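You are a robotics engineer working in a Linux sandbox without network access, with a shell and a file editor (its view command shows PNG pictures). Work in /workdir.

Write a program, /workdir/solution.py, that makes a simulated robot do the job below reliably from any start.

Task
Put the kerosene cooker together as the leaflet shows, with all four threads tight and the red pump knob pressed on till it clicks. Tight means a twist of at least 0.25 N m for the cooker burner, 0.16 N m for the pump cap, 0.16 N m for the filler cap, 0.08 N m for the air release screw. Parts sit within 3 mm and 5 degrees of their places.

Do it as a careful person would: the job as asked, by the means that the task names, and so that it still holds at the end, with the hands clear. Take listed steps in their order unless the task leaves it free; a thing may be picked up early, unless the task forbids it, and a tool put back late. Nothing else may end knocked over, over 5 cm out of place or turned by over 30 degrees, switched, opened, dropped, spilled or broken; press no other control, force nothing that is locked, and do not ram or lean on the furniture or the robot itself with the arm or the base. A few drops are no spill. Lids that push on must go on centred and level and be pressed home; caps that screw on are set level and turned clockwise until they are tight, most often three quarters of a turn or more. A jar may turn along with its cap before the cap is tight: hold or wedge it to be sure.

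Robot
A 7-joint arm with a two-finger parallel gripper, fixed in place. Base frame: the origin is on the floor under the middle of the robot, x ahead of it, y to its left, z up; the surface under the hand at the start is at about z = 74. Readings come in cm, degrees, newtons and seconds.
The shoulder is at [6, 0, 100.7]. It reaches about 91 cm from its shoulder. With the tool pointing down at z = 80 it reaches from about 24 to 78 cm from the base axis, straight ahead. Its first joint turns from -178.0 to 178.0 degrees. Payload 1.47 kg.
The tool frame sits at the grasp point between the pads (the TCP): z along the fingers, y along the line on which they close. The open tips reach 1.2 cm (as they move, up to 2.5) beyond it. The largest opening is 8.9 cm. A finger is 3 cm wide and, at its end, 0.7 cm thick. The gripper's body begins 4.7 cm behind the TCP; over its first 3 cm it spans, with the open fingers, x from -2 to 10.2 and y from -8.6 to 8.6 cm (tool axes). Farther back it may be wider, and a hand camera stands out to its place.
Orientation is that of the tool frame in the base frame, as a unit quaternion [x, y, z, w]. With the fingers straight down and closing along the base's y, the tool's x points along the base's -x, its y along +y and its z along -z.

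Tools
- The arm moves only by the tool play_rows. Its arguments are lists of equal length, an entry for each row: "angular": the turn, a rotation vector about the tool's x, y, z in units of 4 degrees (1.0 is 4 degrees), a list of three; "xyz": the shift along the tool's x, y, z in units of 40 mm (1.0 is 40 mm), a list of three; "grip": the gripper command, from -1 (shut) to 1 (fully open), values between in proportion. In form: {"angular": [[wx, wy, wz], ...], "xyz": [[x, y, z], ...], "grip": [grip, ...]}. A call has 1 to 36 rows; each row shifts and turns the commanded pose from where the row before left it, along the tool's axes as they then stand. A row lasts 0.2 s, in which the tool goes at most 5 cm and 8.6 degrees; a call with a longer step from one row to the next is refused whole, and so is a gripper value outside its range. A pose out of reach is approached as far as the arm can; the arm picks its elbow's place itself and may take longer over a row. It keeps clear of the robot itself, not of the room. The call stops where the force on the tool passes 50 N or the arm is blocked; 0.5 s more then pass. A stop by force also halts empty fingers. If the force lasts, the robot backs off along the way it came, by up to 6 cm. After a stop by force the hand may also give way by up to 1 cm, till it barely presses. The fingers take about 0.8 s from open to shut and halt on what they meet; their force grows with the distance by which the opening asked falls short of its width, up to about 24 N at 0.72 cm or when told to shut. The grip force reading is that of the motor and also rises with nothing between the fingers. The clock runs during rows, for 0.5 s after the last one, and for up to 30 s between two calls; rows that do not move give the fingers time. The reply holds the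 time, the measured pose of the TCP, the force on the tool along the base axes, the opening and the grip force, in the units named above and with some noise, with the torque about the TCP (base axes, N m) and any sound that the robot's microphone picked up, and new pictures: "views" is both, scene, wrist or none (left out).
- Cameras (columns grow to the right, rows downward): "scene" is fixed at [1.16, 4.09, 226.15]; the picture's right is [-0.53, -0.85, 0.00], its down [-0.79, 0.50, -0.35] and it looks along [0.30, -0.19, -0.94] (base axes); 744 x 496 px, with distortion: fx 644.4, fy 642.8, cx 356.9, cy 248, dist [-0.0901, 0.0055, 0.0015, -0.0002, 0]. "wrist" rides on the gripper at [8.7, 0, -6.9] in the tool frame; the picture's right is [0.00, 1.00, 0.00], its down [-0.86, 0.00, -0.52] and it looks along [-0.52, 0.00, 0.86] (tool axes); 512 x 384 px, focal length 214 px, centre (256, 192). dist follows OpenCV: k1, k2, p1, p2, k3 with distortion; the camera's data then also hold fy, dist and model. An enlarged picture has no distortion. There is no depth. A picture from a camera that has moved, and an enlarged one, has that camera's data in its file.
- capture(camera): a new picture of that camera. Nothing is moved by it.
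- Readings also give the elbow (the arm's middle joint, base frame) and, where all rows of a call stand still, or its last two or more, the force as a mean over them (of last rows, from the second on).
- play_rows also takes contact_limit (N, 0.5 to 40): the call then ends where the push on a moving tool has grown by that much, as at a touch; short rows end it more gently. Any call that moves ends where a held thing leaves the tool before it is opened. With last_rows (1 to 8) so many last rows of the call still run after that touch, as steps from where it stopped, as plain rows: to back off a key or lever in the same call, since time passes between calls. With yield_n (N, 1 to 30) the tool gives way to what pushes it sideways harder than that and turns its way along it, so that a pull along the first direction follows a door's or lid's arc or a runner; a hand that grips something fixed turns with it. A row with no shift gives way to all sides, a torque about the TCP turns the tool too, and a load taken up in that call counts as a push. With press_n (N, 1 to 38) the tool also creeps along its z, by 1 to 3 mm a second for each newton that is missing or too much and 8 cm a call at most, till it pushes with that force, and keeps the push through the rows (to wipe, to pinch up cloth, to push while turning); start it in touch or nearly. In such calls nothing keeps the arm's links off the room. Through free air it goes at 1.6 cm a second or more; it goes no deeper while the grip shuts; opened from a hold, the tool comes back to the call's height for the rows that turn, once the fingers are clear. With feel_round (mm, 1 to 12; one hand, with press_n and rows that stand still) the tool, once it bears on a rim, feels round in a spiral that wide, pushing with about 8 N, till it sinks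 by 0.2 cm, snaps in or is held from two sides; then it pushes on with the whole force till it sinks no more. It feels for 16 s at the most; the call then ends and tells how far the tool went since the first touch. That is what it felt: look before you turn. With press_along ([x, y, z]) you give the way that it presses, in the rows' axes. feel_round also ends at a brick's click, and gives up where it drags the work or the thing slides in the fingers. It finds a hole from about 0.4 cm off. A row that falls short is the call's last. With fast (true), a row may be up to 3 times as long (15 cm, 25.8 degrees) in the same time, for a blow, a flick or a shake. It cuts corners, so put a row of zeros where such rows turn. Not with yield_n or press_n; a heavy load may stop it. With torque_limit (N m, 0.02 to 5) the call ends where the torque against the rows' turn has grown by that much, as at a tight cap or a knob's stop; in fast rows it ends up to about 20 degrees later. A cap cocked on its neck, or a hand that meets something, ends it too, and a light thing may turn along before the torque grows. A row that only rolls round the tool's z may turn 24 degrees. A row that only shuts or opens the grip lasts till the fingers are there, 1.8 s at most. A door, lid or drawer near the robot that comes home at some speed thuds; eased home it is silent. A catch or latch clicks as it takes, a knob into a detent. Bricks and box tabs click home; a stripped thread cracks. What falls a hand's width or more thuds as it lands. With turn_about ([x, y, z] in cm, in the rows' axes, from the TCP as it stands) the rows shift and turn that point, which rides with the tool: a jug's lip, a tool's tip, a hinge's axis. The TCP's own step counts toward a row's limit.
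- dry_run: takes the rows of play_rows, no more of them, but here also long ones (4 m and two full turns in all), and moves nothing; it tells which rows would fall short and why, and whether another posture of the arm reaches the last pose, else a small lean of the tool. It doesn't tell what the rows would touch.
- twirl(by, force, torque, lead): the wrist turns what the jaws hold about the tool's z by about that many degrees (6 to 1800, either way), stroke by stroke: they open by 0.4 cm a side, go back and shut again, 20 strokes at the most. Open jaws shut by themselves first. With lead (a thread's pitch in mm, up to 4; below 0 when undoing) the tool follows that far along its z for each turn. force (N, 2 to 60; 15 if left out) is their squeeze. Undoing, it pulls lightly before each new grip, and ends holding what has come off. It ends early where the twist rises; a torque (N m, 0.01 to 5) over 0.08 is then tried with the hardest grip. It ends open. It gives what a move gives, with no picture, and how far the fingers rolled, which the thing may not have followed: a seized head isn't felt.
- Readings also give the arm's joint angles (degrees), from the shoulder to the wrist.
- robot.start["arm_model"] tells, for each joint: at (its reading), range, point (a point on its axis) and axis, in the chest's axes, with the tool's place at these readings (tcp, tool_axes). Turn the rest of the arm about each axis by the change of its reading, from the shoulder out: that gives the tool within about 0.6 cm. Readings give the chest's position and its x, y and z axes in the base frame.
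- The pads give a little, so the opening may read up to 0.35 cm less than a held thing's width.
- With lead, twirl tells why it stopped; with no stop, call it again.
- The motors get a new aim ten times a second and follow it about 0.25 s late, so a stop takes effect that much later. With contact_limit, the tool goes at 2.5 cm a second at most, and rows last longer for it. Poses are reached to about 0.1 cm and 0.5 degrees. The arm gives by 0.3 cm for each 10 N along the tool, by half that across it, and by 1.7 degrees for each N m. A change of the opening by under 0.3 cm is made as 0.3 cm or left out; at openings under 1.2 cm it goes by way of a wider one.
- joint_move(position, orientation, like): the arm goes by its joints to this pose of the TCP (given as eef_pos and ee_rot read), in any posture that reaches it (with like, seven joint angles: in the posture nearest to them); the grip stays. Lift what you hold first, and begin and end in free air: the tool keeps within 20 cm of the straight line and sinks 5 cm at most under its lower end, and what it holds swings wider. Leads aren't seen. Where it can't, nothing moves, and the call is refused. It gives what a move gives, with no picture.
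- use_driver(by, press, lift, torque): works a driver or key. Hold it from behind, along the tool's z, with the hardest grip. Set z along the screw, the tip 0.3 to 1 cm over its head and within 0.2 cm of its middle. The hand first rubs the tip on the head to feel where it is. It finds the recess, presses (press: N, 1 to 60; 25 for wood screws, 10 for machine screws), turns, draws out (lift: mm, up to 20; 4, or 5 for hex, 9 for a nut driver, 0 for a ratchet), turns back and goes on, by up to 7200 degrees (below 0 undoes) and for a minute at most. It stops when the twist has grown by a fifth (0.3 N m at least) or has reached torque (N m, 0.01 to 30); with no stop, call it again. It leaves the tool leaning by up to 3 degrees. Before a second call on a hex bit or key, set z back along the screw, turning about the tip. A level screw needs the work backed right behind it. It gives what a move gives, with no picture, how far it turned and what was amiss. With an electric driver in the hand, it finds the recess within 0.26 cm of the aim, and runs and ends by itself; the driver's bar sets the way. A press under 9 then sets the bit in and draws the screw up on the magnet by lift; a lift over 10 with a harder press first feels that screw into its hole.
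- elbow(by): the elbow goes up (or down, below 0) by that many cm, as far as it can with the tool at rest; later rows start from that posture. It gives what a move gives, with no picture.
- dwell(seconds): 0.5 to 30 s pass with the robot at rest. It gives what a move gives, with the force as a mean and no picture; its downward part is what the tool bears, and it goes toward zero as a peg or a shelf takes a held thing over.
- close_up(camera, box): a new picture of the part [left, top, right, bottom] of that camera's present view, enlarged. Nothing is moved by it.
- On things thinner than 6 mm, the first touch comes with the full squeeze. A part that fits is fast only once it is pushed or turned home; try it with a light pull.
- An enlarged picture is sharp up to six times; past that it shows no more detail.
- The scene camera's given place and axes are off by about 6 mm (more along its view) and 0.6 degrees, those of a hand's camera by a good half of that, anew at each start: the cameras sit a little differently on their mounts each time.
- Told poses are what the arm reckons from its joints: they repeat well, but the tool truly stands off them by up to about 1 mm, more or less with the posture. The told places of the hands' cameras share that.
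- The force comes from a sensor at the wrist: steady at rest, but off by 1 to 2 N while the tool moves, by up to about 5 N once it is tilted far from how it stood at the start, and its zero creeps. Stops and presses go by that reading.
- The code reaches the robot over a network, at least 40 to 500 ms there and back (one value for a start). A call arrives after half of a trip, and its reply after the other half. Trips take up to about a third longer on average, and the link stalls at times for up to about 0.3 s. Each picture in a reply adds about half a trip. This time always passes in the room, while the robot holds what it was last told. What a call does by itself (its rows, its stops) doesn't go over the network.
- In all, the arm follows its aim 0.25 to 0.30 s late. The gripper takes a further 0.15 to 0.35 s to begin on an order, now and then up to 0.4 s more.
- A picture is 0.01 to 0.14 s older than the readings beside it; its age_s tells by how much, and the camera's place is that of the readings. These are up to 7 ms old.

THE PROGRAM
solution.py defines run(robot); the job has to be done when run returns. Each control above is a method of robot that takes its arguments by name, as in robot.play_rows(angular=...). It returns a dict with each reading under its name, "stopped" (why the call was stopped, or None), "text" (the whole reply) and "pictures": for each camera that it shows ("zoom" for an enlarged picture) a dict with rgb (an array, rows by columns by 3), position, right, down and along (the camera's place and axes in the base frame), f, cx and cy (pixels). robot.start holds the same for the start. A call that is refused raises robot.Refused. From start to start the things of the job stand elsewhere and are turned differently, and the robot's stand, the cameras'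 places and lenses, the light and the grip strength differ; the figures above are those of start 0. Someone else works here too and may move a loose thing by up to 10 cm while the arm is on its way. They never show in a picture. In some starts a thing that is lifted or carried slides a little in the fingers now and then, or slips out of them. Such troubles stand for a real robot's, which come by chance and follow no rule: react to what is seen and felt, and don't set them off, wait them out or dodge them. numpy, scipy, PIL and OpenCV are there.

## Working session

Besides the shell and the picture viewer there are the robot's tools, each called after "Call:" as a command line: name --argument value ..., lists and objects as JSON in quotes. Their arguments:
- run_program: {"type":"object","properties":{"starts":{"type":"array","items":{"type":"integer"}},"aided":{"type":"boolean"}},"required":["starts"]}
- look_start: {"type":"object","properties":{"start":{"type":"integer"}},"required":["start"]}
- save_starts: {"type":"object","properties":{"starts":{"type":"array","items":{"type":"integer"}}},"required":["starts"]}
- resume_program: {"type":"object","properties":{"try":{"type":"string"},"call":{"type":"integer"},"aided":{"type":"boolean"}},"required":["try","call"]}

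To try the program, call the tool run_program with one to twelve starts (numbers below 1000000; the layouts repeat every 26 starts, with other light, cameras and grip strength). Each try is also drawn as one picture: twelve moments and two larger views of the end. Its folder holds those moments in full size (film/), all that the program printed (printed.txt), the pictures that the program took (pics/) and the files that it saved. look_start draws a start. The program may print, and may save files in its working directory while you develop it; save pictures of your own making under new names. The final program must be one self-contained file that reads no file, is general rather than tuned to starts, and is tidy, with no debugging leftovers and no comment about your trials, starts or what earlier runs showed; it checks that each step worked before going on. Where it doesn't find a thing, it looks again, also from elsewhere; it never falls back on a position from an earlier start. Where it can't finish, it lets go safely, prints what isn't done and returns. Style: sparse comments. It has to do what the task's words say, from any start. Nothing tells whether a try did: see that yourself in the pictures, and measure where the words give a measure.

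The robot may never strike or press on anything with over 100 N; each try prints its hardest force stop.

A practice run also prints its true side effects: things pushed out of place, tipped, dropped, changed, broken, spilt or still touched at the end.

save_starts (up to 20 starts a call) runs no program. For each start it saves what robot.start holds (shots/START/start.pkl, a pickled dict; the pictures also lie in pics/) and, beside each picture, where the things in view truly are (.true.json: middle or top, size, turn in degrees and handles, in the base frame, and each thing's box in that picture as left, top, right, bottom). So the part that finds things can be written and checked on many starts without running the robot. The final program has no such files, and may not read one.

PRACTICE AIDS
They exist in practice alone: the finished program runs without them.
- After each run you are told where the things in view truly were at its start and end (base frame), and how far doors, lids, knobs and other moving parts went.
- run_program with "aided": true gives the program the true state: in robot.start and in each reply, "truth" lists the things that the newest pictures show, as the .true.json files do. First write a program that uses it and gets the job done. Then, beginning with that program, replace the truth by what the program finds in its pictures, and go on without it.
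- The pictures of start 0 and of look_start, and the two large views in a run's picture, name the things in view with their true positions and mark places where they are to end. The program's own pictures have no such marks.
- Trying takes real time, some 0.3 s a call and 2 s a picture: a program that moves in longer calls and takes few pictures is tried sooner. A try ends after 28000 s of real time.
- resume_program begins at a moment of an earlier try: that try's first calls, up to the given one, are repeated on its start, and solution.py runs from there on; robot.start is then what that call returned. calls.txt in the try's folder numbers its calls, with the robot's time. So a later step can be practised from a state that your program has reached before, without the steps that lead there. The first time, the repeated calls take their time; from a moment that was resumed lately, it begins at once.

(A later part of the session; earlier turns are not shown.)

Call:
run_program --starts '[104,105,106,107,108,109,110,111]'

```text
start 104: the program ran to its end; ended at 1424 s after 708 calls; force stops 0; side effects: none; picture: runs/019_start104/film.png
truly, at the start (base frame, cm): kerosene cooker body middle [40.1, -34.7, 80.1], turned -46.0 degrees; spirit cup middle [58.6, -2.3, 74.7], turned 133.0 degrees; inner burner cap middle [56.5, 9.6, 75.2], turned 145.0 degrees; outer burner cap middle [88.5, -1.8, 75.6], turned 103.0 degrees; wind ring middle [76.3, 13.3, 75.3], turned 55.0 degrees; cooker leg middle [72.6, -3.7, 81.6], turned -116.0 degrees; cooker leg middle [70.3, -8.5, 81.6], turned -116.0 degrees; cooker leg middle [67.9, -13.3, 81.6], turned -116.0 degrees; cooker leg middle [65.6, -18.1, 81.6], turned -116.0 degrees; pan support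 middle [28.5, -66.9, 75.0], turned 156.0 degrees; pump plunger middle [15.8, -34.3, 79.5], turned -151.0 degrees; cooker burner middle [45.8, -17.9, 76.9], turned 29.0 degrees; pump cap middle [23.7, -41.8, 74.7], turned 23.0 degrees; pump knob middle [17.6, -50.3, 75.0], turned -27.0 degrees; filler cap middle [29.4, -18.5, 74.8], turned -126.0 degrees; air release screw middle [10.3, -50.8, 74.7], turned 44.0 degrees
truly, at the end (base frame, cm): kerosene cooker body middle [40.1, -34.6, 80.1], turned -46.0 degrees; spirit cup middle [35.5, -29.8, 79.9], turned 86.0 degrees; outer burner cap middle [35.5, -29.7, 85.7], turned 58.0 degrees; wind ring middle [35.4, -29.8, 85.1], turned -7.0 degrees; cooker leg middle [46.0, -30.0, 82.2], turned -151.0 degrees; cooker leg middle [35.2, -40.4, 82.2], turned -164.0 degrees; cooker leg middle [35.7, -19.2, 82.2], turned -136.0 degrees; cooker leg middle [24.8, -29.6, 82.2], turned -162.0 degrees; pan support middle [35.5, -29.8, 89.0], turned -136.0 degrees; pump plunger middle [15.8, -34.3, 79.5], turned -151.0 degrees; cooker burner middle [35.5, -29.8, 82.4], turned 66.0 degrees; pump cap middle [23.7, -41.8, 74.7], turned 23.0 degrees; pump knob middle [17.6, -50.3, 75.0], turned -27.0 degrees; filler cap middle [29.4, -18.5, 74.8], turned -126.0 degrees; air release screw middle [42.6, -46.8, 86.5], turned -136.0 degrees; wooden plunger holder middle [15.8, -34.3, 76.0], turned -151.0 degrees
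burner: the burner is not where it was
leg 1: the leg 1 is not where it was
filler cap: the filler cap is not where it was
filler cap: the filler cap is not where it was
filler cap: the filler cap is not where it was
filler cap: the filler cap is not where it was
filler cap: the filler cap is not where it was
filler cap: the filler cap is not where it was
Stopped: the filler cap is not where it was. Not fitted: filler cap, plunger, pump cap, knob.

start 105: the program ran to its end; ended at 1079 s after 628 calls; force stops 0; side effects: none; picture: runs/019_start105/film.png
truly, at the start (base frame, cm): kerosene cooker body middle [68.4, -3.7, 80.1], turned -72.0 degrees; spirit cup middle [47.8, -4.6, 74.7], turned -156.0 degrees; inner burner cap middle [50.1, 17.2, 75.2], turned 4.0 degrees; outer burner cap middle [84.3, 25.6, 75.6], turned -160.0 degrees; wind ring middle [47.3, 42.5, 75.3], turned -120.0 degrees; cooker leg middle [61.7, 34.5, 81.6], turned -80.0 degrees; cooker leg middle [62.6, 29.2, 81.6], turned -80.0 degrees; cooker leg middle [63.5, 23.9, 81.6], turned -80.0 degrees; cooker leg middle [64.3, 18.7, 81.6], turned -80.0 degrees; pan support middle [68.3, -33.0, 75.0], turned -83.0 degrees; pump plunger middle [48.4, -29.2, 79.5], turned -102.0 degrees; cooker burner middle [47.3, 4.5, 76.9], turned -155.0 degrees; pump cap middle [49.6, -46.9, 74.7], turned 13.0 degrees; pump knob middle [48.2, -12.9, 75.0], turned -160.0 degrees; filler cap middle [70.9, -51.3, 74.8], turned 133.0 degrees; air release screw middle [46.7, -19.0, 74.7], turned -161.0 degrees
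truly, at the end (base frame, cm): kerosene cooker body middle [66.0, -3.1, 80.1], turned -75.0 degrees; spirit cup middle [64.4, 3.4, 79.9], turned -127.0 degrees; wind ring middle [64.4, 3.4, 85.1], turned -165.0 degrees; cooker leg middle [73.5, -1.9, 82.2], turned -105.0 degrees; cooker leg middle [58.9, -5.7, 82.2], turned -105.0 degrees; cooker leg middle [69.7, 12.6, 82.2], turned -91.0 degrees; cooker leg middle [55.2, 8.8, 82.2], turned -90.0 degrees; pan support middle [64.3, 3.5, 89.0], turned 15.0 degrees; pump plunger middle [74.5, -11.6, 84.9], turned 108.0 degrees; cooker burner middle [64.3, 3.5, 82.4], turned -174.0 degrees; pump cap middle [74.4, -11.7, 86.0], turned 165.0 degrees; pump knob middle [74.5, -11.6, 89.7], turned -144.0 degrees; filler cap middle [68.2, -13.3, 85.9], turned 154.0 degrees; air release screw middle [62.2, -14.9, 86.5], turned -102.0 degrees; leaflet middle [96.3, -11.4, 87.3], turned -92.0 degrees; wooden plunger holder middle [48.4, -29.2, 76.0], turned -102.0 degrees
The cooker is put together.

start 106: the program ran to its end; ended at 1382 s after 654 calls; force stops 0; side effects: none; picture: runs/019_start106/film.png
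truly, at the start (base frame, cm): kerosene cooker body middle [49.7, 31.4, 80.1], turned -52.0 degrees; spirit cup middle [27.5, 41.8, 74.7], turned -62.0 degrees; inner burner cap middle [8.4, 42.3, 75.2], turned -25.0 degrees; outer burner cap middle [1.1, 49.9, 75.6], turned -114.0 degrees; wind ring middle [35.8, 19.6, 75.3], turned -54.0 degrees; cooker leg middle [30.5, 66.5, 81.6], turned -64.0 degrees; cooker leg middle [32.7, 61.7, 81.6], turned -64.0 degrees; cooker leg middle [35.1, 56.9, 81.6], turned -64.0 degrees; cooker leg middle [37.4, 52.1, 81.6], turned -64.0 degrees; pan support middle [80.7, 12.5, 75.0], turned -129.0 degrees; pump plunger middle [58.9, 2.2, 79.5], turned -23.0 degrees; cooker burner middle [26.0, 29.3, 76.9], turned 17.0 degrees; pump cap middle [46.7, 10.5, 74.7], turned 17.0 degrees; pump knob middle [50.9, -3.5, 75.0], turned 123.0 degrees; filler cap middle [70.3, -1.3, 74.8], turned -63.0 degrees; air release screw middle [66.4, -6.1, 74.7], turned 145.0 degrees
truly, at the end (base frame, cm): kerosene cooker body middle [49.6, 31.4, 80.1], turned -52.0 degrees; spirit cup middle [45.5, 36.7, 79.9], turned -68.0 degrees; outer burner cap middle [45.5, 36.8, 85.7], turned -166.0 degrees; wind ring middle [45.5, 36.7, 85.1], turned -46.0 degrees; cooker leg middle [56.0, 35.4, 82.2], turned -97.0 degrees; cooker leg middle [44.2, 26.2, 82.2], turned -97.0 degrees; cooker leg middle [46.8, 47.3, 82.2], turned -67.0 degrees; cooker leg middle [34.9, 38.0, 82.2], turned -67.0 degrees; pan support middle [45.5, 36.8, 89.0], turned -142.0 degrees; cooker burner middle [45.5, 36.7, 82.4], turned -25.0 degrees; pump cap middle [60.8, 26.8, 86.0], turned 28.0 degrees; pump knob middle [60.8, 26.9, 89.7], turned 146.0 degrees; filler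 cap middle [55.7, 22.9, 85.9], turned -21.0 degrees; air release screw middle [50.8, 19.1, 86.5], turned -63.0 degrees; leaflet middle [65.3, 57.6, 87.3], turned -45.0 degrees; wooden plunger holder middle [58.9, 2.1, 76.0], turned -23.0 degrees
The cooker is put together.

start 107: the program ran to its end; ended at 1216 s after 584 calls; force stops 0; side effects: none; picture: runs/019_start107/film.png
truly, at the start (base frame, cm): kerosene cooker body middle [32.1, 37.1, 80.1], turned -48.0 degrees; spirit cup middle [20.5, 77.1, 74.7], turned -135.0 degrees; inner burner cap middle [5.5, 50.9, 75.2], turned 144.0 degrees; outer burner cap middle [35.1, 67.1, 75.6], turned -82.0 degrees; wind ring middle [14.5, 53.9, 75.3], turned -4.0 degrees; cooker leg middle [14.8, 70.7, 81.6], turned -45.0 degrees; cooker leg middle [18.6, 67.0, 81.6], turned -45.0 degrees; cooker leg middle [22.4, 63.1, 81.6], turned -45.0 degrees; cooker leg middle [26.2, 59.4, 81.6], turned -45.0 degrees; pan support middle [62.2, 23.4, 75.0], turned -126.0 degrees; pump plunger middle [52.0, 11.7, 79.5], turned -50.0 degrees; cooker burner middle [8.1, 64.8, 76.9], turned 40.0 degrees; pump cap middle [49.0, 42.0, 74.7], turned -127.0 degrees; pump knob middle [65.1, 7.4, 75.0], turned 130.0 degrees; filler cap middle [55.9, 3.8, 74.8], turned -119.0 degrees; air release screw middle [62.8, -3.7, 74.7], turned -36.0 degrees
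truly, at the end (base frame, cm): kerosene cooker body middle [32.1, 37.0, 80.1], turned -47.0 degrees; spirit cup middle [27.6, 42.0, 79.9], turned 177.0 degrees; outer burner cap middle [27.6, 42.0, 85.7], turned -85.0 degrees; wind ring middle [27.5, 42.0, 85.1], turned -36.0 degrees; cooker leg middle [30.5, 28.7, 75.3], turned -41.0 degrees; cooker leg middle [27.1, 31.4, 82.2], turned -63.0 degrees; cooker leg middle [28.0, 52.6, 82.2], turned -48.0 degrees; cooker leg middle [16.9, 42.4, 82.2], turned -48.0 degrees; pan support middle [62.2, 23.4, 75.0], turned -126.0 degrees; pump plunger middle [52.0, 11.7, 79.5], turned -50.0 degrees; cooker burner middle [27.5, 42.0, 82.4], turned -8.0 degrees; pump cap middle [49.0, 42.0, 74.7], turned -127.0 degrees; pump knob middle [65.1, 7.4, 75.0], turned 130.0 degrees; filler cap middle [55.9, 3.8, 74.8], turned -119.0 degrees; air release screw middle [62.8, -3.7, 74.7], turned -36.0 degrees; wooden leg holder middle [20.5, 65.1, 75.8], turned -45.0 degrees
leg 4: the leg 4 is not where it was
leg 4: the body is not where it was
leg 4: the body is not where it was
leg 4: the body is not where it was
leg 4: the body is not where it was
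leg 4: the leg 4 is not where it was
Stopped: the leg 4 is not where it was. Not fitted: leg 4, pan support, air screw, filler cap, plunger, pump cap, knob.

start 108: the program ran to its end; ended at 1041 s after 619 calls; force stops 0; side effects: none; picture: runs/019_start108/film.png
truly, at the start (base frame, cm): kerosene cooker body middle [49.1, -1.7, 80.1], turned -85.0 degrees; spirit cup middle [51.7, 44.7, 74.7], turned 56.0 degrees; inner burner cap middle [30.2, 31.3, 75.2], turned -7.0 degrees; outer burner cap middle [33.8, -3.0, 75.6], turned -61.0 degrees; wind ring middle [38.3, 31.7, 75.3], turned -106.0 degrees; cooker leg middle [49.4, 36.1, 81.6], turned -92.0 degrees; cooker leg middle [49.2, 30.8, 81.6], turned -92.0 degrees; cooker leg middle [49.0, 25.4, 81.6], turned -92.0 degrees; cooker leg middle [48.8, 20.1, 81.6], turned -92.0 degrees; pan support middle [54.6, -35.5, 75.0], turned 178.0 degrees; pump plunger middle [39.8, -25.6, 79.5], turned -123.0 degrees; cooker burner middle [63.7, 37.2, 76.9], turned 97.0 degrees; pump cap middle [28.8, -21.5, 74.7], turned 158.0 degrees; pump knob middle [32.5, -43.6, 75.0], turned -6.0 degrees; filler cap middle [40.1, -55.8, 74.8], turned 152.0 degrees; air release screw middle [38.3, -36.2, 74.7], turned -90.0 degrees
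truly, at the end (base frame, cm): kerosene cooker body middle [49.0, -1.7, 80.1], turned -85.0 degrees; spirit cup middle [48.5, 5.1, 79.9], turned 16.0 degrees; outer burner cap middle [48.6, 5.0, 85.7], turned -56.0 degrees; wind ring middle [48.4, 5.0, 85.1], turned -147.0 degrees; cooker leg middle [56.6, -1.9, 82.2], turned -130.0 degrees; cooker leg middle [41.6, -3.1, 82.2], turned -145.0 degrees; cooker leg middle [55.3, 13.1, 82.2], turned -101.0 degrees; cooker leg middle [40.4, 11.9, 82.2], turned -101.0 degrees; pan support middle [48.4, 5.0, 89.0], turned -175.0 degrees; cooker burner middle [48.5, 5.0, 82.4], turned 55.0 degrees; pump cap middle [55.9, -11.6, 86.0], turned -163.0 degrees; pump knob middle [55.9, -11.6, 89.7], turned 43.0 degrees; filler cap middle [49.5, -12.1, 85.9], turned -142.0 degrees; air release screw middle [43.3, -12.7, 86.5], turned -115.0 degrees; leaflet middle [82.0, -10.3, 87.3], turned -94.0 degrees; wooden plunger holder middle [39.8, -25.6, 76.0], turned -123.0 degrees
The cooker is put together.

start 109: the program ran to its end; ended at 1120 s after 630 calls; force stops 0; side effects: none; picture: runs/019_start109/film.png
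truly, at the start (base frame, cm): kerosene cooker body middle [40.5, 46.4, 80.1], turned 133.0 degrees; spirit cup middle [22.0, 31.1, 74.7], turned -17.0 degrees; inner burner cap middle [2.1, 71.2, 75.2], turned 36.0 degrees; outer burner cap middle [0.2, 52.0, 75.6], turned 107.0 degrees; wind ring middle [8.5, 47.8, 75.3], turned -133.0 degrees; cooker leg middle [6.8, 67.0, 81.6], turned -26.0 degrees; cooker leg middle [11.6, 64.7, 81.6], turned -26.0 degrees; cooker leg middle [16.5, 62.4, 81.6], turned -26.0 degrees; cooker leg middle [21.2, 60.1, 81.6], turned -26.0 degrees; pan support middle [63.7, 29.3, 75.0], turned -57.0 degrees; pump plunger middle [34.9, 18.1, 79.5], turned -20.0 degrees; cooker burner middle [20.3, 73.5, 76.9], turned 152.0 degrees; pump cap middle [40.2, 26.4, 74.7], turned -61.0 degrees; pump knob middle [49.3, 8.0, 75.0], turned -54.0 degrees; filler cap middle [26.4, 39.2, 74.8], turned -38.0 degrees; air release screw middle [50.2, 16.7, 74.7], turned -83.0 degrees
truly, at the end (base frame, cm): kerosene cooker body middle [40.5, 46.3, 80.1], turned 133.0 degrees; spirit cup middle [45.2, 41.4, 79.9], turned -34.0 degrees; outer burner cap middle [45.2, 41.4, 85.7], turned 58.0 degrees; wind ring middle [45.1, 41.4, 85.1], turned -179.0 degrees; cooker leg middle [34.5, 41.7, 82.2], turned -62.0 degrees; cooker leg middle [45.4, 52.0, 82.2], turned -44.0 degrees; cooker leg middle [44.7, 30.7, 82.2], turned -62.0 degrees; cooker leg middle [55.7, 41.0, 82.2], turned -62.0 degrees; pan support middle [45.1, 41.4, 89.0], turned -47.0 degrees; cooker burner middle [45.1, 41.4, 82.4], turned 106.0 degrees; pump cap middle [29.0, 49.8, 86.0], turned -4.0 degrees; pump knob middle [29.0, 49.8, 89.7], turned -11.0 degrees; filler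 cap middle [33.6, 54.2, 85.9], turned 176.0 degrees; air release screw middle [38.2, 58.4, 86.5], turned -28.0 degrees; wooden leg holder middle [14.0, 63.5, 75.8], turned -26.0 degrees; leaflet middle [53.6, 71.0, 87.3], turned -51.0 degrees
The cooker is put together.

start 110: the program ran to its end; ended at 1132 s after 642 calls; force stops 0; side effects: none; picture: runs/019_start110/film.png
truly, at the start (base frame, cm): kerosene cooker body middle [48.2, -8.2, 80.1], turned -78.0 degrees; spirit cup middle [30.6, -4.4, 74.7], turned -174.0 degrees; inner burner cap middle [60.7, 28.9, 75.2], turned 59.0 degrees; outer burner cap middle [61.2, 14.3, 75.6], turned 53.0 degrees; wind ring middle [39.6, 17.4, 75.3], turned 73.0 degrees; cooker leg middle [50.8, 32.2, 81.6], turned -98.0 degrees; cooker leg middle [50.0, 26.9, 81.6], turned -98.0 degrees; cooker leg middle [49.2, 21.6, 81.6], turned -98.0 degrees; cooker leg middle [48.5, 16.3, 81.6], turned -98.0 degrees; pan support middle [53.3, -48.8, 75.0], turned 11.0 degrees; pump plunger middle [34.5, -38.4, 79.5], turned -85.0 degrees; cooker burner middle [39.8, 36.2, 76.9], turned -2.0 degrees; pump cap middle [30.1, -22.0, 74.7], turned 47.0 degrees; pump knob middle [43.6, -33.7, 75.0], turned 3.0 degrees; filler cap middle [33.8, -31.1, 74.8], turned -36.0 degrees; air release screw middle [29.5, -45.2, 74.7], turned -132.0 degrees
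truly, at the end (base frame, cm): kerosene cooker body middle [48.0, -8.1, 80.1], turned -77.0 degrees; spirit cup middle [46.6, -1.6, 79.9], turned -161.0 degrees; outer burner cap middle [46.6, -1.5, 85.7], turned 35.0 degrees; wind ring middle [46.5, -1.5, 85.1], turned 116.0 degrees; cooker leg middle [55.5, -7.2, 82.2], turned -138.0 degrees; cooker leg middle [40.9, -10.5, 82.2], turned -152.0 degrees; cooker leg middle [52.2, 7.4, 82.2], turned -107.0 degrees; cooker leg middle [37.6, 4.1, 82.2], turned -107.0 degrees; pan support middle [46.5, -1.5, 89.0], turned 103.0 degrees; cooker burner middle [46.5, -1.5, 82.4], turned -65.0 degrees; pump cap middle [56.2, -17.0, 86.0], turned 79.0 degrees; pump knob middle [56.2, -17.0, 89.7], turned 31.0 degrees; filler cap middle [49.9, -18.4, 85.9], turned 28.0 degrees; air release screw middle [43.9, -19.8, 86.5], turned -119.0 degrees; leaflet middle [79.7, -6.4, 87.3], turned -79.0 degrees; wooden plunger holder middle [34.5, -38.4, 76.0], turned -85.0 degrees
The cooker is put together.

start 111: the program ran to its end; ended at 780 s after 459 calls; force stops 1, the hardest at 50 N; side effects: none; picture: runs/019_start111/film.png
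truly, at the start (base frame, cm): kerosene cooker body middle [48.1, 37.3, 80.1], turned -153.0 degrees; spirit cup middle [40.6, 76.7, 74.7], turned -152.0 degrees; inner burner cap middle [48.1, 65.1, 75.2], turned 15.0 degrees; outer burner cap middle [11.8, 55.0, 75.6], turned 84.0 degrees; wind ring middle [25.8, 45.5, 75.3], turned -19.0 degrees; cooker leg middle [20.4, 67.3, 81.6], turned -36.0 degrees; cooker leg middle [24.7, 64.2, 81.6], turned -36.0 degrees; cooker leg middle [29.1, 61.0, 81.6], turned -36.0 degrees; cooker leg middle [33.4, 57.9, 81.6], turned -36.0 degrees; pan support middle [84.9, 10.3, 75.0], turned -122.0 degrees; pump plunger middle [60.4, 11.5, 79.5], turned -54.0 degrees; cooker burner middle [8.2, 62.9, 76.9], turned -161.0 degrees; pump cap middle [69.2, 27.4, 74.7], turned -70.0 degrees; pump knob middle [69.9, 1.6, 75.0], turned -98.0 degrees; filler cap middle [53.9, 16.7, 74.8], turned 48.0 degrees; air release screw middle [61.8, 23.5, 74.7], turned -43.0 degrees
truly, at the end (base frame, cm): kerosene cooker body middle [48.1, 37.3, 80.1], turned -153.0 degrees; spirit cup middle [54.0, 40.4, 79.9], turned -170.0 degrees; outer burner cap middle [54.1, 40.3, 85.7], turned 30.0 degrees; wind ring middle [54.1, 40.3, 85.1], turned -52.0 degrees; cooker leg middle [50.8, 30.2, 82.2], turned -93.0 degrees; cooker leg middle [44.0, 43.6, 82.2], turned -63.0 degrees; cooker leg middle [64.2, 37.0, 82.2], turned -78.0 degrees; cooker leg middle [57.4, 50.4, 82.2], turned -63.0 degrees; pan support middle [54.1, 40.3, 89.0], turned -63.0 degrees; pump plunger middle [60.4, 11.5, 79.5], turned -54.0 degrees; cooker burner middle [54.1, 40.3, 82.4], turned 138.0 degrees; pump cap middle [69.2, 27.4, 74.7], turned -70.0 degrees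; pump knob middle [69.9, 1.6, 75.0], turned -98.0 degrees; filler cap middle [54.4, 16.9, 74.8], turned 48.0 degrees; air release screw middle [51.0, 16.3, 74.7], turned 101.0 degrees; wooden plunger holder middle [60.4, 11.5, 76.0], turned -54.0 degrees
outer cap: stopped on the way (stopped in row 1: the held thing left the tool; the commanded pose is now the measured one)
air screw: the air screw is not where it was
air screw: the air screw is not where it was
air screw: the air screw is out of reach
air screw: the air screw is out of reach
air screw: the air screw is out of reach
air screw: the air screw is out of reach
Stopped: the air screw is out of reach. Not fitted: air screw, filler cap, plunger, pump cap, knob.
```

```bash
cd /workdir; sed -n '/^== filler cap/,$p' runs/019_start104/log.txt | grep -v "dwell\|torque_limit" | cut -c1-190 | head -60
```

```text
== filler cap
-- plan filler cap [-38.0, 30.0, 77.0, 143.0, -8.0] 0.6cpu
    . 530 1127.7s rows 1  [42.64, -46.76, 95.5] F [0.69, 0.29, 1.58] M [-0.06, 0.1, 0.0] o 4.8 0.2  
    . 531 1136.1s rows 36  [29.41, -18.45, 92.76] F [0.8, 0.2, 1.5] M [-0.02, 0.11, -0.01] o 4.8 0.0 ['q', -27, -38, -8, 158, -12, 54, -132] 
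    . 532 1137.7s rows 3  [29.43, -18.46, 83.81] F [0.9, 0.4, 1.5] M [-0.05, 0.15, -0.01] o 4.8 0.1  
  fit 91 filler cap score 0.64 n 90 x [0.04, -0.08] at [29.5, -18.55, 74.0]
    . 535 1141.4s rows 2  [30.12, -19.0, 80.35] F [-0.9, 0.2, 24.8] M [-0.75, -0.55, -0.07] o 4.8 0.0  
  fit 92 filler cap score 0.58 n 90 x [-0.02, 0.01] at [29.48, -18.54, 74.0]
    . 538 1145.1s rows 1  [29.88, -18.83, 80.36] F [2.5, -2.1, 24.9] M [-0.54, -0.26, -0.05] o 4.8 0.0  
    . 540 1147.9s rows 1  [29.68, -18.72, 80.4] F [5.1, -3.2, 23.5] M [-0.41, 0.01, -0.01] o 4.8 0.1  
    . 542 1150.5s rows 1  [29.57, -18.59, 80.42] F [6.4, -5.6, 23.1] M [-0.21, 0.14, 0.0] o 4.8 0.1  
    . 544 1153.2s rows 1  [29.51, -18.57, 80.4] F [6.6, -4.8, 22.4] M [-0.27, 0.14, 0.03] o 4.8 0.1  
    . 545 1154.7s rows 12 {'contact_limit': 6} [29.62, -18.62, 80.31] F [0.7, 0.5, 1.1] M [-0.04, 0.14, -0.01] o 4.8 0.1  ['stopped in row 3: the force on the tool change']
!! TROUBLE the filler cap is not where it was
## saved trouble 545
    . 546 1157.3s rows 8  [29.6, -18.64, 88.3] F [0.7, 0.3, 1.0] M [-0.03, 0.11, -0.02] o 4.8 0.0  
    . 547 1164.3s rows 30  [28.04, -24.65, 110.01] F [0.8, 0.5, 1.3] M [-0.09, 0.12, 0.0] o 4.8 0.0 ['q', -60, -28, 8, 121, 4, 87, -4] 
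    . 555 1172.5s rows 7  [35.08, -15.6, 109.99] F [0.9, 0.4, 1.4] M [-0.08, 0.13, 0.0] o 4.8 0.1  
-- note 562 missing [] {'filler cap': [29.5, -18.5, 0, 0]} 3cpu
-- plan filler cap [-38.0, 30.0, 77.0, 143.0, -8.0] 0.6cpu
    . 563 1183.0s rows 1  [35.06, -15.63, 109.99] F [0.74, 0.19, 1.39] M [-0.04, 0.1, 0.0] o 4.8 0.1  
    . 564 1189.8s rows 29  [29.58, -18.54, 83.81] F [0.4, 0.5, 1.4] M [-0.06, 0.07, 0.0] o 4.8 0.0 ['q', -25, -25, -12, 166, -18, 34, -127] 
  fit 93 filler cap score 0.66 n 90 x [0.03, -0.01] at [29.49, -18.53, 74.0]
    . 567 1194.0s rows 2  [30.02, -18.91, 80.37] F [-0.8, 0.8, 24.2] M [-0.8, -0.56, -0.02] o 4.8 0.1  
  fit 94 filler cap score 0.58 n 90 x [-0.01, -0.01] at [29.47, -18.54, 74.0]
    . 570 1197.6s rows 1  [29.8, -18.78, 80.39] F [2.5, -2.0, 23.2] M [-0.51, -0.22, 0.0] o 4.8 0.0  
    . 572 1200.4s rows 1  [29.63, -18.7, 80.4] F [4.2, -3.2, 22.8] M [-0.39, -0.06, 0.04] o 4.8 0.0  
    . 574 1203.0s rows 1  [29.49, -18.63, 80.4] F [6.0, -2.8, 22.4] M [-0.42, 0.11, 0.06] o 4.8 0.1  
    . 576 1205.7s rows 1  [29.48, -18.58, 80.41] F [5.5, -4.1, 22.1] M [-0.31, 0.06, 0.06] o 4.8 0.1  
    . 577 1207.2s rows 12 {'contact_limit': 6} [29.62, -18.67, 80.32] F [0.7, 0.3, 1.1] M [-0.03, 0.11, -0.01] o 4.8 0.1  ['stopped in row 3: the force on the tool change']
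!! TROUBLE the filler cap is not where it was
## saved trouble 577
    . 578 1209.8s rows 8  [29.55, -18.62, 88.36] F [0.9, 0.1, 1.1] M [0.0, 0.14, -0.02] o 4.8 0.0  
    . 579 1216.9s rows 30  [28.08, -24.69, 109.93] F [0.9, 0.5, 1.3] M [-0.08, 0.15, 0.0] o 4.8 0.1 ['q', -57, -28, 7, 122, 3, 87, -3] 
    . 587 1225.0s rows 6  [35.09, -15.65, 109.98] F [0.9, -0.3, 1.9] M [0.04, 0.12, 0.01] o 4.8 0.0  
-- note 594 missing [] {'filler cap': [29.5, -18.5, 0, 0]} 3cpu
-- plan filler cap [-38.0, 30.0, 77.0, 143.0, -8.0] 0.6cpu
    . 595 1235.6s rows 1  [35.07, -15.68, 109.97] F [0.62, 0.27, 1.66] M [-0.06, 0.09, 0.01] o 4.8 0.1  
    . 596 1242.5s rows 29  [29.38, -18.53, 83.94] F [0.9, 0.7, 1.4] M [-0.07, 0.14, -0.01] o 4.8 0.1 ['q', -24, -26, -14, 166, -20, 35, -126] 
  fit 95 filler cap score 0.66 n 90 x [-0.01, -0.01] at [29.47, -18.53, 74.0]
    . 599 1246.3s rows 2  [30.13, -18.99, 80.36] F [-0.5, 1.1, 25.6] M [-0.89, -0.57, -0.05] o 4.8 0.0  
  fit 96 filler cap score 0.56 n 90 x [0.03, -0.0] at [29.49, -18.53, 74.0]
    . 602 1249.9s rows 1  [29.85, -18.85, 80.37] F [3.4, -0.6, 24.9] M [-0.7, -0.2, 0.04] o 4.8 0.0  
    . 604 1252.6s rows 1  [29.69, -18.64, 80.39] F [5.1, -2.5, 24.8] M [-0.52, -0.04, 0.07] o 4.8 0.0  
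    . 606 1255.2s rows 1  [29.59, -18.6, 80.38] F [7.1, -3.3, 23.9] M [-0.43, 0.13, 0.1] o 4.8 0.0  
    . 608 1257.8s rows 1  [29.58, -18.6, 80.39] F [6.8, -3.4, 24.2] M [-0.42, 0.12, 0.1] o 4.8 0.0  
    . 609 1259.4s rows 12 {'contact_limit': 6} [29.62, -18.64, 80.31] F [0.4, 0.5, 1.1] M [-0.07, 0.06, 0.0] o 4.8 0.0  ['stopped in row 3: the force on the tool change']
!! TROUBLE the filler cap is not where it was
## saved trouble 609
    . 610 1262.0s rows 8  [29.71, -18.68, 88.33] F [0.7, 0.2, 1.2] M [-0.02, 0.1, -0.02] o 4.8 0.1  
    . 611 1269.0s rows 30  [27.91, -24.59, 109.99] F [0.6, 0.7, 1.5] M [-0.09, 0.07, 0.01] o 4.8 0.0 ['q', -56, -28, 6, 122, 3, 87, -3] 
    . 619 1277.1s rows 6  [35.12, -15.65, 110.05] F [0.8, 0.2, 1.4] M [-0.04, 0.11, 0.01] o 4.8 0.1  
-- note 626 missing [] {'filler cap': [29.5, -18.5, 0, 0]} 3cpu
-- plan filler cap [-38.0, 30.0, 77.0, 143.0, -8.0] 0.6cpu
    . 627 1287.8s rows 1  [35.11, -15.7, 110.03] F [0.72, 0.1, 1.29] M [-0.02, 0.09, 0.01] o 4.8 0.1  
    . 628 1294.6s rows 29  [29.4, -18.38, 83.85] F [0.7, 0.6, 1.1] M [-0.07, 0.1, -0.01] o 4.8 0.0 ['q', -22, -26, -16, 166, -22, 35, -125] 
  fit 97 filler cap score 0.63 n 90 x [0.01, 0.0] at [29.49, -18.52, 74.0]
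    . 631 1298.5s rows 2  [30.12, -18.96, 80.33] F [-1.9, 2.1, 25.6] M [-0.98, -0.69, -0.03] o 4.8 0.1  
  fit 98 filler cap score 0.59 n 90 x [-0.0, -0.02] at [29.49, -18.54, 74.0]
    . 634 1302.1s rows 1  [29.83, -18.76, 80.36] F [2.1, -0.6, 23.8] M [-0.67, -0.3, 0.01] o 4.8 0.0  
```

```bash
cd /workdir && sed -n '/^== leg 4/,$p' runs/019_start107/log.txt | grep -v "dwell\|torque_limit" | cut -c1-200 | head -70
```

```text
== leg 4
-- plan leg 4 [83.0, 71.0, 88.0, 7.0, 8.0] 0.1cpu
    . 299 560.2s rows 1  [27.06, 31.39, 93.96] F [1.0, 0.03, -0.48] M [-0.02, 0.16, -0.03] o 2.81 0.0  
    . 300 564.6s rows 18  [14.95, 70.66, 94.66] F [1.4, 0.1, -0.5] M [-0.01, 0.2, 0.0] o 2.81 0.1 ['q', 73, 49, 20, 53, -16, 72, -1] 
  fit 57 leg 1 score 0.7 n 93 x [-0.04, 0.01] at [14.82, 70.69, 74.6]
    . 303 568.6s rows 1  [14.81, 70.7, 92.26] F [0.9, 0.1, -0.5] M [-0.02, 0.14, -0.01] o 2.81 0.1  
  fit 58 leg 1 score 0.69 n 93 x [-0.01, 0.02] at [14.81, 70.71, 74.6]
    . 306 574.8s rows 16 {'contact_limit': 6} [14.8, 70.73, 87.54] F [0.8, 0.1, -0.2] M [-0.03, 0.11, -0.01] o 2.81 0.1  
    . 307 577.2s rows 1  [14.8, 70.73, 87.56] F [0.75, 0.09, -0.09] M [-0.1, 0.1, -0.01] o 1.21 27.7  
    . 308 579.3s rows 5  [14.75, 70.67, 92.52] F [0.8, 0.2, -0.4] M [-0.05, 0.13, -0.01] o 0.0 22.7  ['stopped in row 5: the held thing left the tool; the commanded pose is now the measured one']
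!! TROUBLE the leg 4 is not where it was
## saved trouble 308
    . 309 581.9s rows 8  [14.78, 70.71, 100.47] F [1.1, 0.1, -0.6] M [-0.03, 0.16, -0.01] o 0.0 23.3  
    . 310 585.6s rows 14  [26.99, 50.29, 110.02] F [0.8, 0.0, -0.9] M [0.01, 0.11, 0.0] o 0.0 23.0 ['q', 50, -2, 17, 104, 1, 59, 0] 
    . 318 592.1s rows 8  [8.48, 54.55, 110.02] F [0.7, 0.5, -0.7] M [-0.06, 0.1, 0.01] o 0.0 22.5  
    . 319 593.6s joint_move   [8.5, 54.56, 109.99] F [0.7, 0.5, -0.7] M [-0.06, 0.1, 0.01] o 0.0 22.9 ['q', 82, -2, 5, 104, 0, 59, 0] 
-- note 326 missing [] {'holder': [20.5, 65.0, 135, 0]} 4cpu
    . 327 605.0s rows 9  [13.67, 61.6, 98.72] F [0.9, 0.2, -0.7] M [-0.01, 0.12, 0.01] o 0.0 22.6 ['q', 82, 18, 1, 96, 0, 52, 0] 
  fit 59 leg 1 score 0.75 n 98 x [0.02, 0.03] at [14.86, 70.69, 74.6]
-- plan leg 4 [83.0, 71.0, 88.0, 7.0, 8.0] 0.1cpu
    . 330 608.7s rows 1  [13.64, 61.58, 98.7] F [0.81, 0.25, -0.67] M [-0.02, 0.12, 0.01] o 2.81 0.0  
    . 331 611.7s rows 6  [14.82, 70.68, 94.73] F [0.8, 0.0, -0.5] M [-0.01, 0.13, 0.0] o 2.81 0.1  
  fit 60 leg 1 score 0.66 n 93 x [0.03, -0.0] at [14.88, 70.66, 74.6]
    . 334 615.6s rows 1  [14.91, 70.68, 92.11] F [0.8, 0.1, -0.5] M [-0.02, 0.12, -0.01] o 2.81 0.1  
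  fit 61 leg 1 score 0.69 n 93 x [-0.03, 0.01] at [14.85, 70.68, 74.6]
    . 337 618.7s rows 1  [14.92, 70.68, 92.09] F [0.9, -0.1, -0.2] M [0.0, 0.13, 0.0] o 2.81 0.0  
    . 339 621.1s rows 1  [14.82, 70.63, 92.08] F [0.7, 0.0, -0.3] M [-0.01, 0.1, -0.01] o 2.81 0.0  
    . 341 626.4s rows 16 {'contact_limit': 6} [14.79, 70.66, 87.59] F [0.9, 0.4, -0.2] M [-0.05, 0.13, -0.01] o 2.81 0.1  
    . 342 628.3s rows 1  [14.77, 70.62, 87.54] F [0.89, 0.22, -0.64] M [-0.04, 0.15, 0.0] o 1.21 28.2  
    . 343 630.1s rows 5  [14.77, 70.67, 92.56] F [0.8, 0.1, -1.3] M [-0.01, 0.12, -0.01] o 1.21 27.9  
-- viewpoint [52.4, 52.4, 96.6, 5.3, 8.1] 0.2cpu
    . 344 635.0s rows 19  [38.06, 41.47, 96.6] F [0.8, 0.2, -1.2] M [-0.03, 0.11, -0.02] o 1.21 28.0 ['q', 60, 5, -9, 114, 2, 54, -7] 
  fit 62 leg 1 score 0.33 n 108 x [0.03] at [38.07, 41.53, 83.65]
  fit 63 leg 1 score 0.42 n 110 x [0.09, -0.1, 0.16] at [38.0, 41.54, 83.55]
  fit 64 leg 1 score 0.46 n 110 x [-0.44, 0.09, -0.17, 7.29] at [37.02, 39.99, 83.6]
  fit 65 socket 1 score 0.66 n 55 x [-0.01, 0.04] at [38.09, 41.55, 74.0]
    . 348 640.0s rows 2  [38.08, 41.61, 93.03] F [0.7, -0.1, -1.3] M [0.02, 0.1, 0.0] o 1.21 28.1  
    . 350 642.4s rows 1  [38.11, 41.7, 92.92] F [0.9, 0.2, -1.1] M [-0.04, 0.12, 0.0] o 1.21 27.9  
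    . 352 651.5s rows 35 {'contact_limit': 5} [38.2, 41.66, 87.8] F [2.5, 1.1, -1.4] M [0.11, 0.01, 0.01] o 1.21 28.1  
    . 353 654.2s rows 9  [38.12, 41.65, 93.81] F [0.6, 0.0, -1.3] M [0.0, 0.08, 0.0] o 1.21 28.1 ['q', 59, 3, -7, 124, 2, 38, -7] 
    . 354 655.7s rows 3  [38.05, 41.55, 96.7] F [0.8, 0.0, -1.2] M [-0.02, 0.12, -0.01] o 1.21 28.1  
  fit 66 leg 1 score 0.35 n 109 x [0.0] at [37.05, 40.04, 83.69]
  fit 67 leg 1 score 0.54 n 97 x [-0.0, -0.08, -5.25] at [37.61, 40.91, 83.47]
  fit 68 leg 1 score 0.51 n 99 x [-0.07, -0.0, -0.12, -4.51] at [37.5, 40.73, 83.44]
  fit 69 socket 1 score 0.5 n 55 x [0.01, -0.01] at [38.1, 41.55, 74.0]
    . 358 660.9s rows 2  [38.23, 41.81, 93.03] F [1.1, 0.0, -0.7] M [-0.02, 0.16, 0.0] o 1.21 27.4  
    . 360 663.2s rows 1  [38.32, 41.88, 92.97] F [0.9, -0.1, -1.2] M [0.0, 0.13, -0.01] o 1.21 27.3  
    . 362 667.0s rows 35 {'contact_limit': 5} [38.25, 41.85, 92.26] F [0.9, 0.0, -0.5] M [-0.04, 0.15, -0.01] o 1.21 27.6  ['stopped in row 9: the force on the tool change']
    . 363 684.5s rows 10 {'press_n': 8, 'feel_round': 3} [38.53, 41.73, 92.19] F [0.81, -0.27, 6.6] M [0.24, 0.23, 0.0] o 1.21 27.7  ['the tool went since the first touch: [0.21, -0.2, -0.08]']
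    . 364 686.0s rows 3  [38.51, 41.44, 93.29] F [0.9, 0.1, -1.6] M [-0.01, 0.13, -0.01] o 1.21 28.3  
    . 365 687.6s rows 4  [38.03, 41.58, 96.69] F [1.2, 0.1, -1.1] M [-0.01, 0.18, -0.01] o 1.21 27.8  
  fit 70 leg 1 score 0.27 n 100 x [0.13] at [37.48, 40.99, 83.46]
  fit 71 leg 1 score 0.49 n 107 x [-0.02, -0.22, -2.77] at [37.9, 41.37, 83.21]
  fit 72 leg 1 score 0.39 n 115 x [0.04, -0.02, 0.03, 3.46] at [37.25, 40.36, 83.58]
  fit 73 socket 1 score 0.71 n 53 x [-0.02, 0.01] at [38.08, 41.56, 74.0]
    . 369 692.8s rows 2  [38.27, 41.89, 93.28] F [1.0, -0.1, -0.9] M [0.0, 0.16, -0.01] o 1.21 28.2  
    . 371 700.8s rows 35 {'contact_limit': 5} [38.23, 41.79, 89.21] F [0.2, -0.7, -1.4] M [0.02, 0.2, -0.01] o 1.21 28.3  ['stopped in row 29: the force on the tool chang']
    . 372 705.6s rows 10 {'press_n': 8, 'feel_round': 3} [38.1, 41.69, 88.19] F [-0.65, -1.81, 5.06] M [0.02, 0.11, -0.01] o 1.21 27.9  ['the tool went since the first touch: [-0.15, -0.15, -1.01]', '
    . 373 708.4s rows 9  [38.12, 41.77, 94.21] F [1.0, 0.1, -1.0] M [-0.02, 0.15, -0.01] o 1.21 27.6 ['q', 54, 6, -2, 116, 1, 50, -6] 
!! TROUBLE the body is not where it was
## saved trouble 373
    . 374 711.7s rows 8  [38.07, 41.8, 102.08] F [1.0, 0.1, -1.0] M [-0.02, 0.15, -0.01] o 1.21 27.3  
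    . 375 715.3s rows 13  [34.04, 17.2, 109.97] F [1.1, 0.1, -1.2] M [-0.02, 0.15, 0.0] o 1.21 28.2 ['q', 41, -44, -6, 138, -6, 69, 6] 
    . 383 722.3s rows 6  [26.6, 25.81, 110.13] F [1.0, 0.3, -1.2] M [-0.04, 0.14, 0.0] o 1.21 27.8  
-- note 390 missing [] {'body': [27.5, 42.0, -47, 0]} 62cpu
-- viewpoint [52.4, 52.9, 97.2, 5.5, 7.4] 0.2cpu
    . 391 760.0s rows 14  [38.31, 41.91, 97.22] F [0.8, 0.2, -1.0] M [-0.04, 0.12, -0.02] o 1.21 28.0 ['q', 52, 6, 0, 112, 1, 55, -6] 
  fit 74 leg 1 score 0.37 n 111 x [-0.01] at [38.14, 41.62, 83.76]
  fit 75 leg 1 score 0.45 n 110 x [0.02, 0.21, 7.34] at [37.32, 40.37, 84.14]
  fit 76 leg 1 score 0.4 n 110 x [0.0, 0.02, 0.34, 10.73] at [36.97, 39.8, 84.41]
```

```bash
cd /workdir && sed -n '/^== air screw/,$p' runs/019_start111/log.txt | grep -v "dwell\|torque_limit" | cut -c1-250 | head -70
```

```text
== air screw
-- plan air screw [23.0, 60.0, 77.0, 24.0, 0.0] 0.1cpu
    . 371 634.0s rows 1  [49.69, 38.01, 97.25] F [0.67, 0.53, -0.44] M [-0.01, 0.05, 0.03] o 4.61 0.0  
    . 372 637.2s rows 13  [61.48, 22.98, 83.74] F [0.8, 0.7, 0.6] M [-0.09, 0.12, 0.0] o 4.61 0.0 ['q', 17, 33, 7, 94, -5, 54, -21] 
  fit 76 air screw score 0.67 n 155 x [-0.03, -0.0, 0.86] at [62.69, 24.38, 75.21]
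    . 375 640.3s rows 2  [61.45, 23.06, 79.45] F [0.4, 0.5, 0.1] M [-0.07, 0.06, 0.0] o 4.61 0.1  
  fit 77 air screw score 0.67 n 155 x [0.01, 0.02, -0.13] at [62.7, 24.4, 75.21]
    . 378 643.1s rows 1  [61.43, 23.06, 79.46] F [0.3, 0.8, 0.2] M [-0.1, 0.05, 0.01] o 4.61 0.0  
    . 380 645.0s rows 1  [61.35, 23.0, 79.45] F [0.3, 0.8, 0.3] M [-0.11, 0.04, 0.01] o 4.61 0.0  
    . 382 648.8s rows 10 {'contact_limit': 6} [61.38, 22.98, 76.53] F [0.6, 0.6, 0.4] M [-0.07, 0.09, 0.01] o 4.61 0.1  
    . 383 650.3s rows 1  [61.37, 22.98, 76.55] F [0.61, 0.6, 0.27] M [-0.07, 0.09, 0.01] o 3.01 28.5  
    . 384 651.9s rows 5  [61.3, 22.96, 81.52] F [0.3, 0.7, -0.3] M [-0.09, 0.04, 0.0] o 3.01 28.1  
    . 385 653.8s rows 6  [52.36, 16.84, 81.63] F [0.5, 1.0, 0.0] M [-0.13, 0.07, 0.01] o 3.01 27.8  
  fit 78 air screw score 0.59 n 155 x [0.0] at [54.19, 17.54, 80.25]
  fit 79 air screw score 0.6 n 155 x [-0.0, 0.0, -0.17] at [54.19, 17.53, 80.26]
  fit 80 air screw score 0.59 n 155 x [-0.08, 0.0, -0.09, 0.28] at [54.11, 17.51, 80.15]
    . 388 658.1s rows 2  [52.66, 17.02, 78.06] F [0.0, 0.1, 13.5] M [-0.23, -0.12, -0.02] o 3.01 28.1  
    . 389 659.3s rows 14 {'contact_limit': 4} [52.61, 17.01, 78.07] F [-0.2, 0.0, 1.9] M [-0.04, 0.1, -0.01] o 3.01 27.7  ['stopped in row 3: the force on the tool change']
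    . 390 660.5s rows 1  [52.7, 17.07, 78.06] F [0.51, 0.26, 0.47] M [-0.01, 0.12, 0.0] o 4.19 0.0  
    . 391 661.8s rows 3  [52.65, 17.03, 84.06] F [0.5, 0.7, 0.3] M [-0.09, 0.08, 0.0] o 4.19 0.0  
    . 392 663.1s rows 1  [52.67, 17.04, 84.08] F [0.46, 0.54, 0.32] M [-0.06, 0.05, 0.0] o 4.61 0.2  
    . 393 665.8s rows 10  [51.29, 16.45, 83.62] F [0.8, 0.2, -0.8] M [0.05, -0.1, 0.05] o 4.61 0.2 ['q', 20, 25, 0, 158, 0, -61, 0] 
  fit 81 air screw score 0.16 n 113 x [-0.2, 0.65, -6.32] at [53.92, 18.17, 75.21]
!! TROUBLE the air screw is not where it was
## saved trouble 395
    . 396 670.1s rows 8  [51.29, 16.43, 91.62] F [0.4, 0.3, -0.7] M [0.03, -0.13, 0.02] o 4.61 0.0  
    . 397 673.6s rows 14  [43.42, 6.5, 110.02] F [0.9, 0.5, 0.7] M [-0.04, 0.11, 0.01] o 4.61 0.0 ['q', 13, -35, -2, 133, -1, 63, 1] 
    . 405 677.9s rows 6  [38.88, 18.98, 109.97] F [0.6, 0.3, 0.0] M [-0.01, 0.05, 0.01] o 4.61 0.1  
-- note 412 missing [] {'air screw': [49.8, 18.3, 75, 112]} 20cpu
-- plan air screw [21.0, 49.0, 77.0, 143.0, 0.0] 0.2cpu
    . 413 701.1s rows 1  [38.9, 18.96, 109.97] F [0.67, 0.45, -0.08] M [-0.03, 0.07, 0.02] o 4.61 0.0  
    . 414 708.0s rows 31  [51.68, 17.65, 83.6] F [0.8, 0.7, 0.5] M [-0.08, 0.11, 0.01] o 4.61 0.1 ['q', 35, 15, -15, 122, 5, 44, -147] 
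  fit 82 air screw score 0.65 n 156 x [-0.04, -0.05, -0.42] at [49.81, 18.23, 75.21]
    . 417 711.1s rows 2  [51.62, 17.75, 79.43] F [0.8, 0.7, 0.8] M [-0.09, 0.11, 0.0] o 4.61 0.1  
  fit 83 air screw score 0.65 n 155 x [-0.01, 0.01, -0.23] at [49.79, 18.25, 75.21]
    . 420 715.6s rows 10 {'contact_limit': 6} [51.64, 17.75, 76.6] F [0.6, 0.7, 0.5] M [-0.1, 0.08, 0.0] o 4.61 0.0  
    . 421 717.3s rows 1  [51.62, 17.73, 76.59] F [0.61, 0.62, 0.5] M [-0.08, 0.08, 0.01] o 3.01 28.1  
    . 422 719.0s rows 5  [51.58, 17.72, 81.55] F [0.4, 0.5, 0.2] M [-0.07, 0.05, 0.0] o 3.01 27.7  
    . 423 724.1s rows 22  [52.31, 16.89, 81.63] F [0.5, 0.3, 0.2] M [-0.03, 0.07, -0.01] o 3.01 28.1 ['q', 47, 19, -28, 122, 12, 42, -8] 
    . 424 725.0s elbow  {'by': 20} [52.3, 16.88, 81.63] F [0.3, 0.2, 0.1] M [-0.02, 0.04, 0.0] o 3.01 28.1 ['q', 47, 19, -28, 122, 12, 42, -8] ['out of reach, approached as far as the arm can: row 1']
  fit 84 air screw score 0.55 n 155 x [-0.0] at [54.09, 17.52, 80.25]
  fit 85 air screw score 0.59 n 155 x [0.0, -0.03, 1.12] at [54.09, 17.53, 80.18]
  fit 86 air screw score 0.59 n 155 x [-0.01, 0.0, -0.04, 1.09] at [54.09, 17.52, 80.17]
    . 427 729.4s rows 2  [52.41, 16.82, 78.14] F [-0.1, 0.7, 2.1] M [-0.12, 0.02, 0.0] o 3.01 27.8  ['stops so far: 1, the hardest at 50 N', 'stopped in row 2: the force on the tool passed its limit at 50 N (the readings are from after the stop); the
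    . 428 730.6s rows 14 {'contact_limit': 4} [52.4, 16.86, 78.14] F [0.1, 0.7, 1.4] M [-0.09, 0.08, 0.0] o 3.01 28.1  ['stops so far: 1, the hardest at 50 N', 'stopped in row 3: the force on the tool change']
    . 429 731.9s rows 1  [52.41, 16.85, 78.13] F [0.43, 0.67, 0.93] M [-0.09, 0.07, 0.01] o 4.19 0.1  ['stops so far: 1, the hardest at 50 N']
    . 430 733.1s rows 3  [52.44, 16.91, 84.17] F [0.5, 0.4, 0.3] M [-0.06, 0.07, 0.02] o 4.19 0.2  ['stops so far: 1, the hardest at 50 N']
    . 431 734.5s rows 1  [52.44, 16.93, 84.16] F [0.49, 0.39, 0.32] M [-0.03, 0.06, 0.0] o 4.61 0.1  ['stops so far: 1, the hardest at 50 N']
    . 432 737.4s rows 10  [51.28, 16.42, 83.64] F [0.3, 0.1, -0.5] M [0.03, -0.1, 0.04] o 4.61 0.1 ['q', -21, 34, 44, 157, 11, -62, -26] ['stops so far: 1, the hardest at 50 N']
    . 433 738.6s elbow  {'by': 20} [51.26, 16.46, 83.61] F [0.3, 0.1, -0.6] M [0.04, -0.1, 0.03] o 4.61 0.1 ['q', -3, 28, 24, 158, 5, -61, -12] ['out of reach, approached as far as the arm can: row 1', 'stops so far: 1, the hardest at 50 N']
  fit 87 air screw score 0.33 n 108 x [-0.53, -0.56, -4.96] at [53.59, 16.96, 75.21]
!! TROUBLE the air screw is not where it was
## saved trouble 435
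    . 436 742.8s rows 8  [51.22, 16.38, 91.6] F [0.5, 0.5, -0.6] M [0.01, -0.1, 0.0] o 4.61 0.0  ['stops so far: 1, the hardest at 50 N']
    . 437 746.4s rows 14  [43.5, 6.6, 110.04] F [0.9, 0.3, -0.1] M [-0.01, 0.09, 0.01] o 4.61 0.1 ['q', 39, -37, -21, 132, -17, 66, 14] ['stops so far: 1, the hardest at 50 N']
    . 438 747.9s joint_move   [43.52, 6.61, 110.0] F [0.6, 0.4, 0.0] M [-0.03, 0.07, 0.0] o 4.61 0.1 ['q', 10, -34, 0, 132, 0, 63, 0] ['stops so far: 1, the hardest at 50 N']
    . 446 752.3s rows 7  [38.91, 18.99, 110.04] F [0.5, 0.2, 0.1] M [-0.01, 0.04, 0.02] o 4.61 0.0  ['stops so far: 1, the hardest at 50 N']
-- note 453 missing [] {'air screw': [49.9, 16.1, 102, 112]} 18cpu
!! TROUBLE the air screw is out of reach
## saved trouble 453
    . 454 773.7s rows 1  [38.9, 19.01, 110.16] F [0.7, 0.4, 0.0] M [-0.02, 0.06, 0.01] o 4.61 0.0  ['stops so far: 1, the hardest at 50 N']
!! TROUBLE the air screw is out of reach
## saved trouble 454
    . 455 774.9s rows 1  [38.89, 19.0, 110.27] F [0.7, 0.3, 0.1] M [-0.02, 0.07, 0.02] o 4.61 0.0  ['stops so far: 1, the hardest at 50 N']
!! TROUBLE the air screw is out of reach
## saved trouble 455
    . 456 776.0s rows 1  [38.9, 19.02, 110.32] F [1.1, 0.3, -0.4] M [0.0, 0.11, 0.03] o 4.61 0.0  ['stops so far: 1, the hardest at 50 N']
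== END None
## saved trouble 456
    . 457 777.1s rows 1  [38.88, 19.02, 110.45] F [0.9, 0.4, 0.1] M [-0.04, 0.1, 0.01] o 4.61 0.1  ['stops so far: 1, the hardest at 50 N']
```

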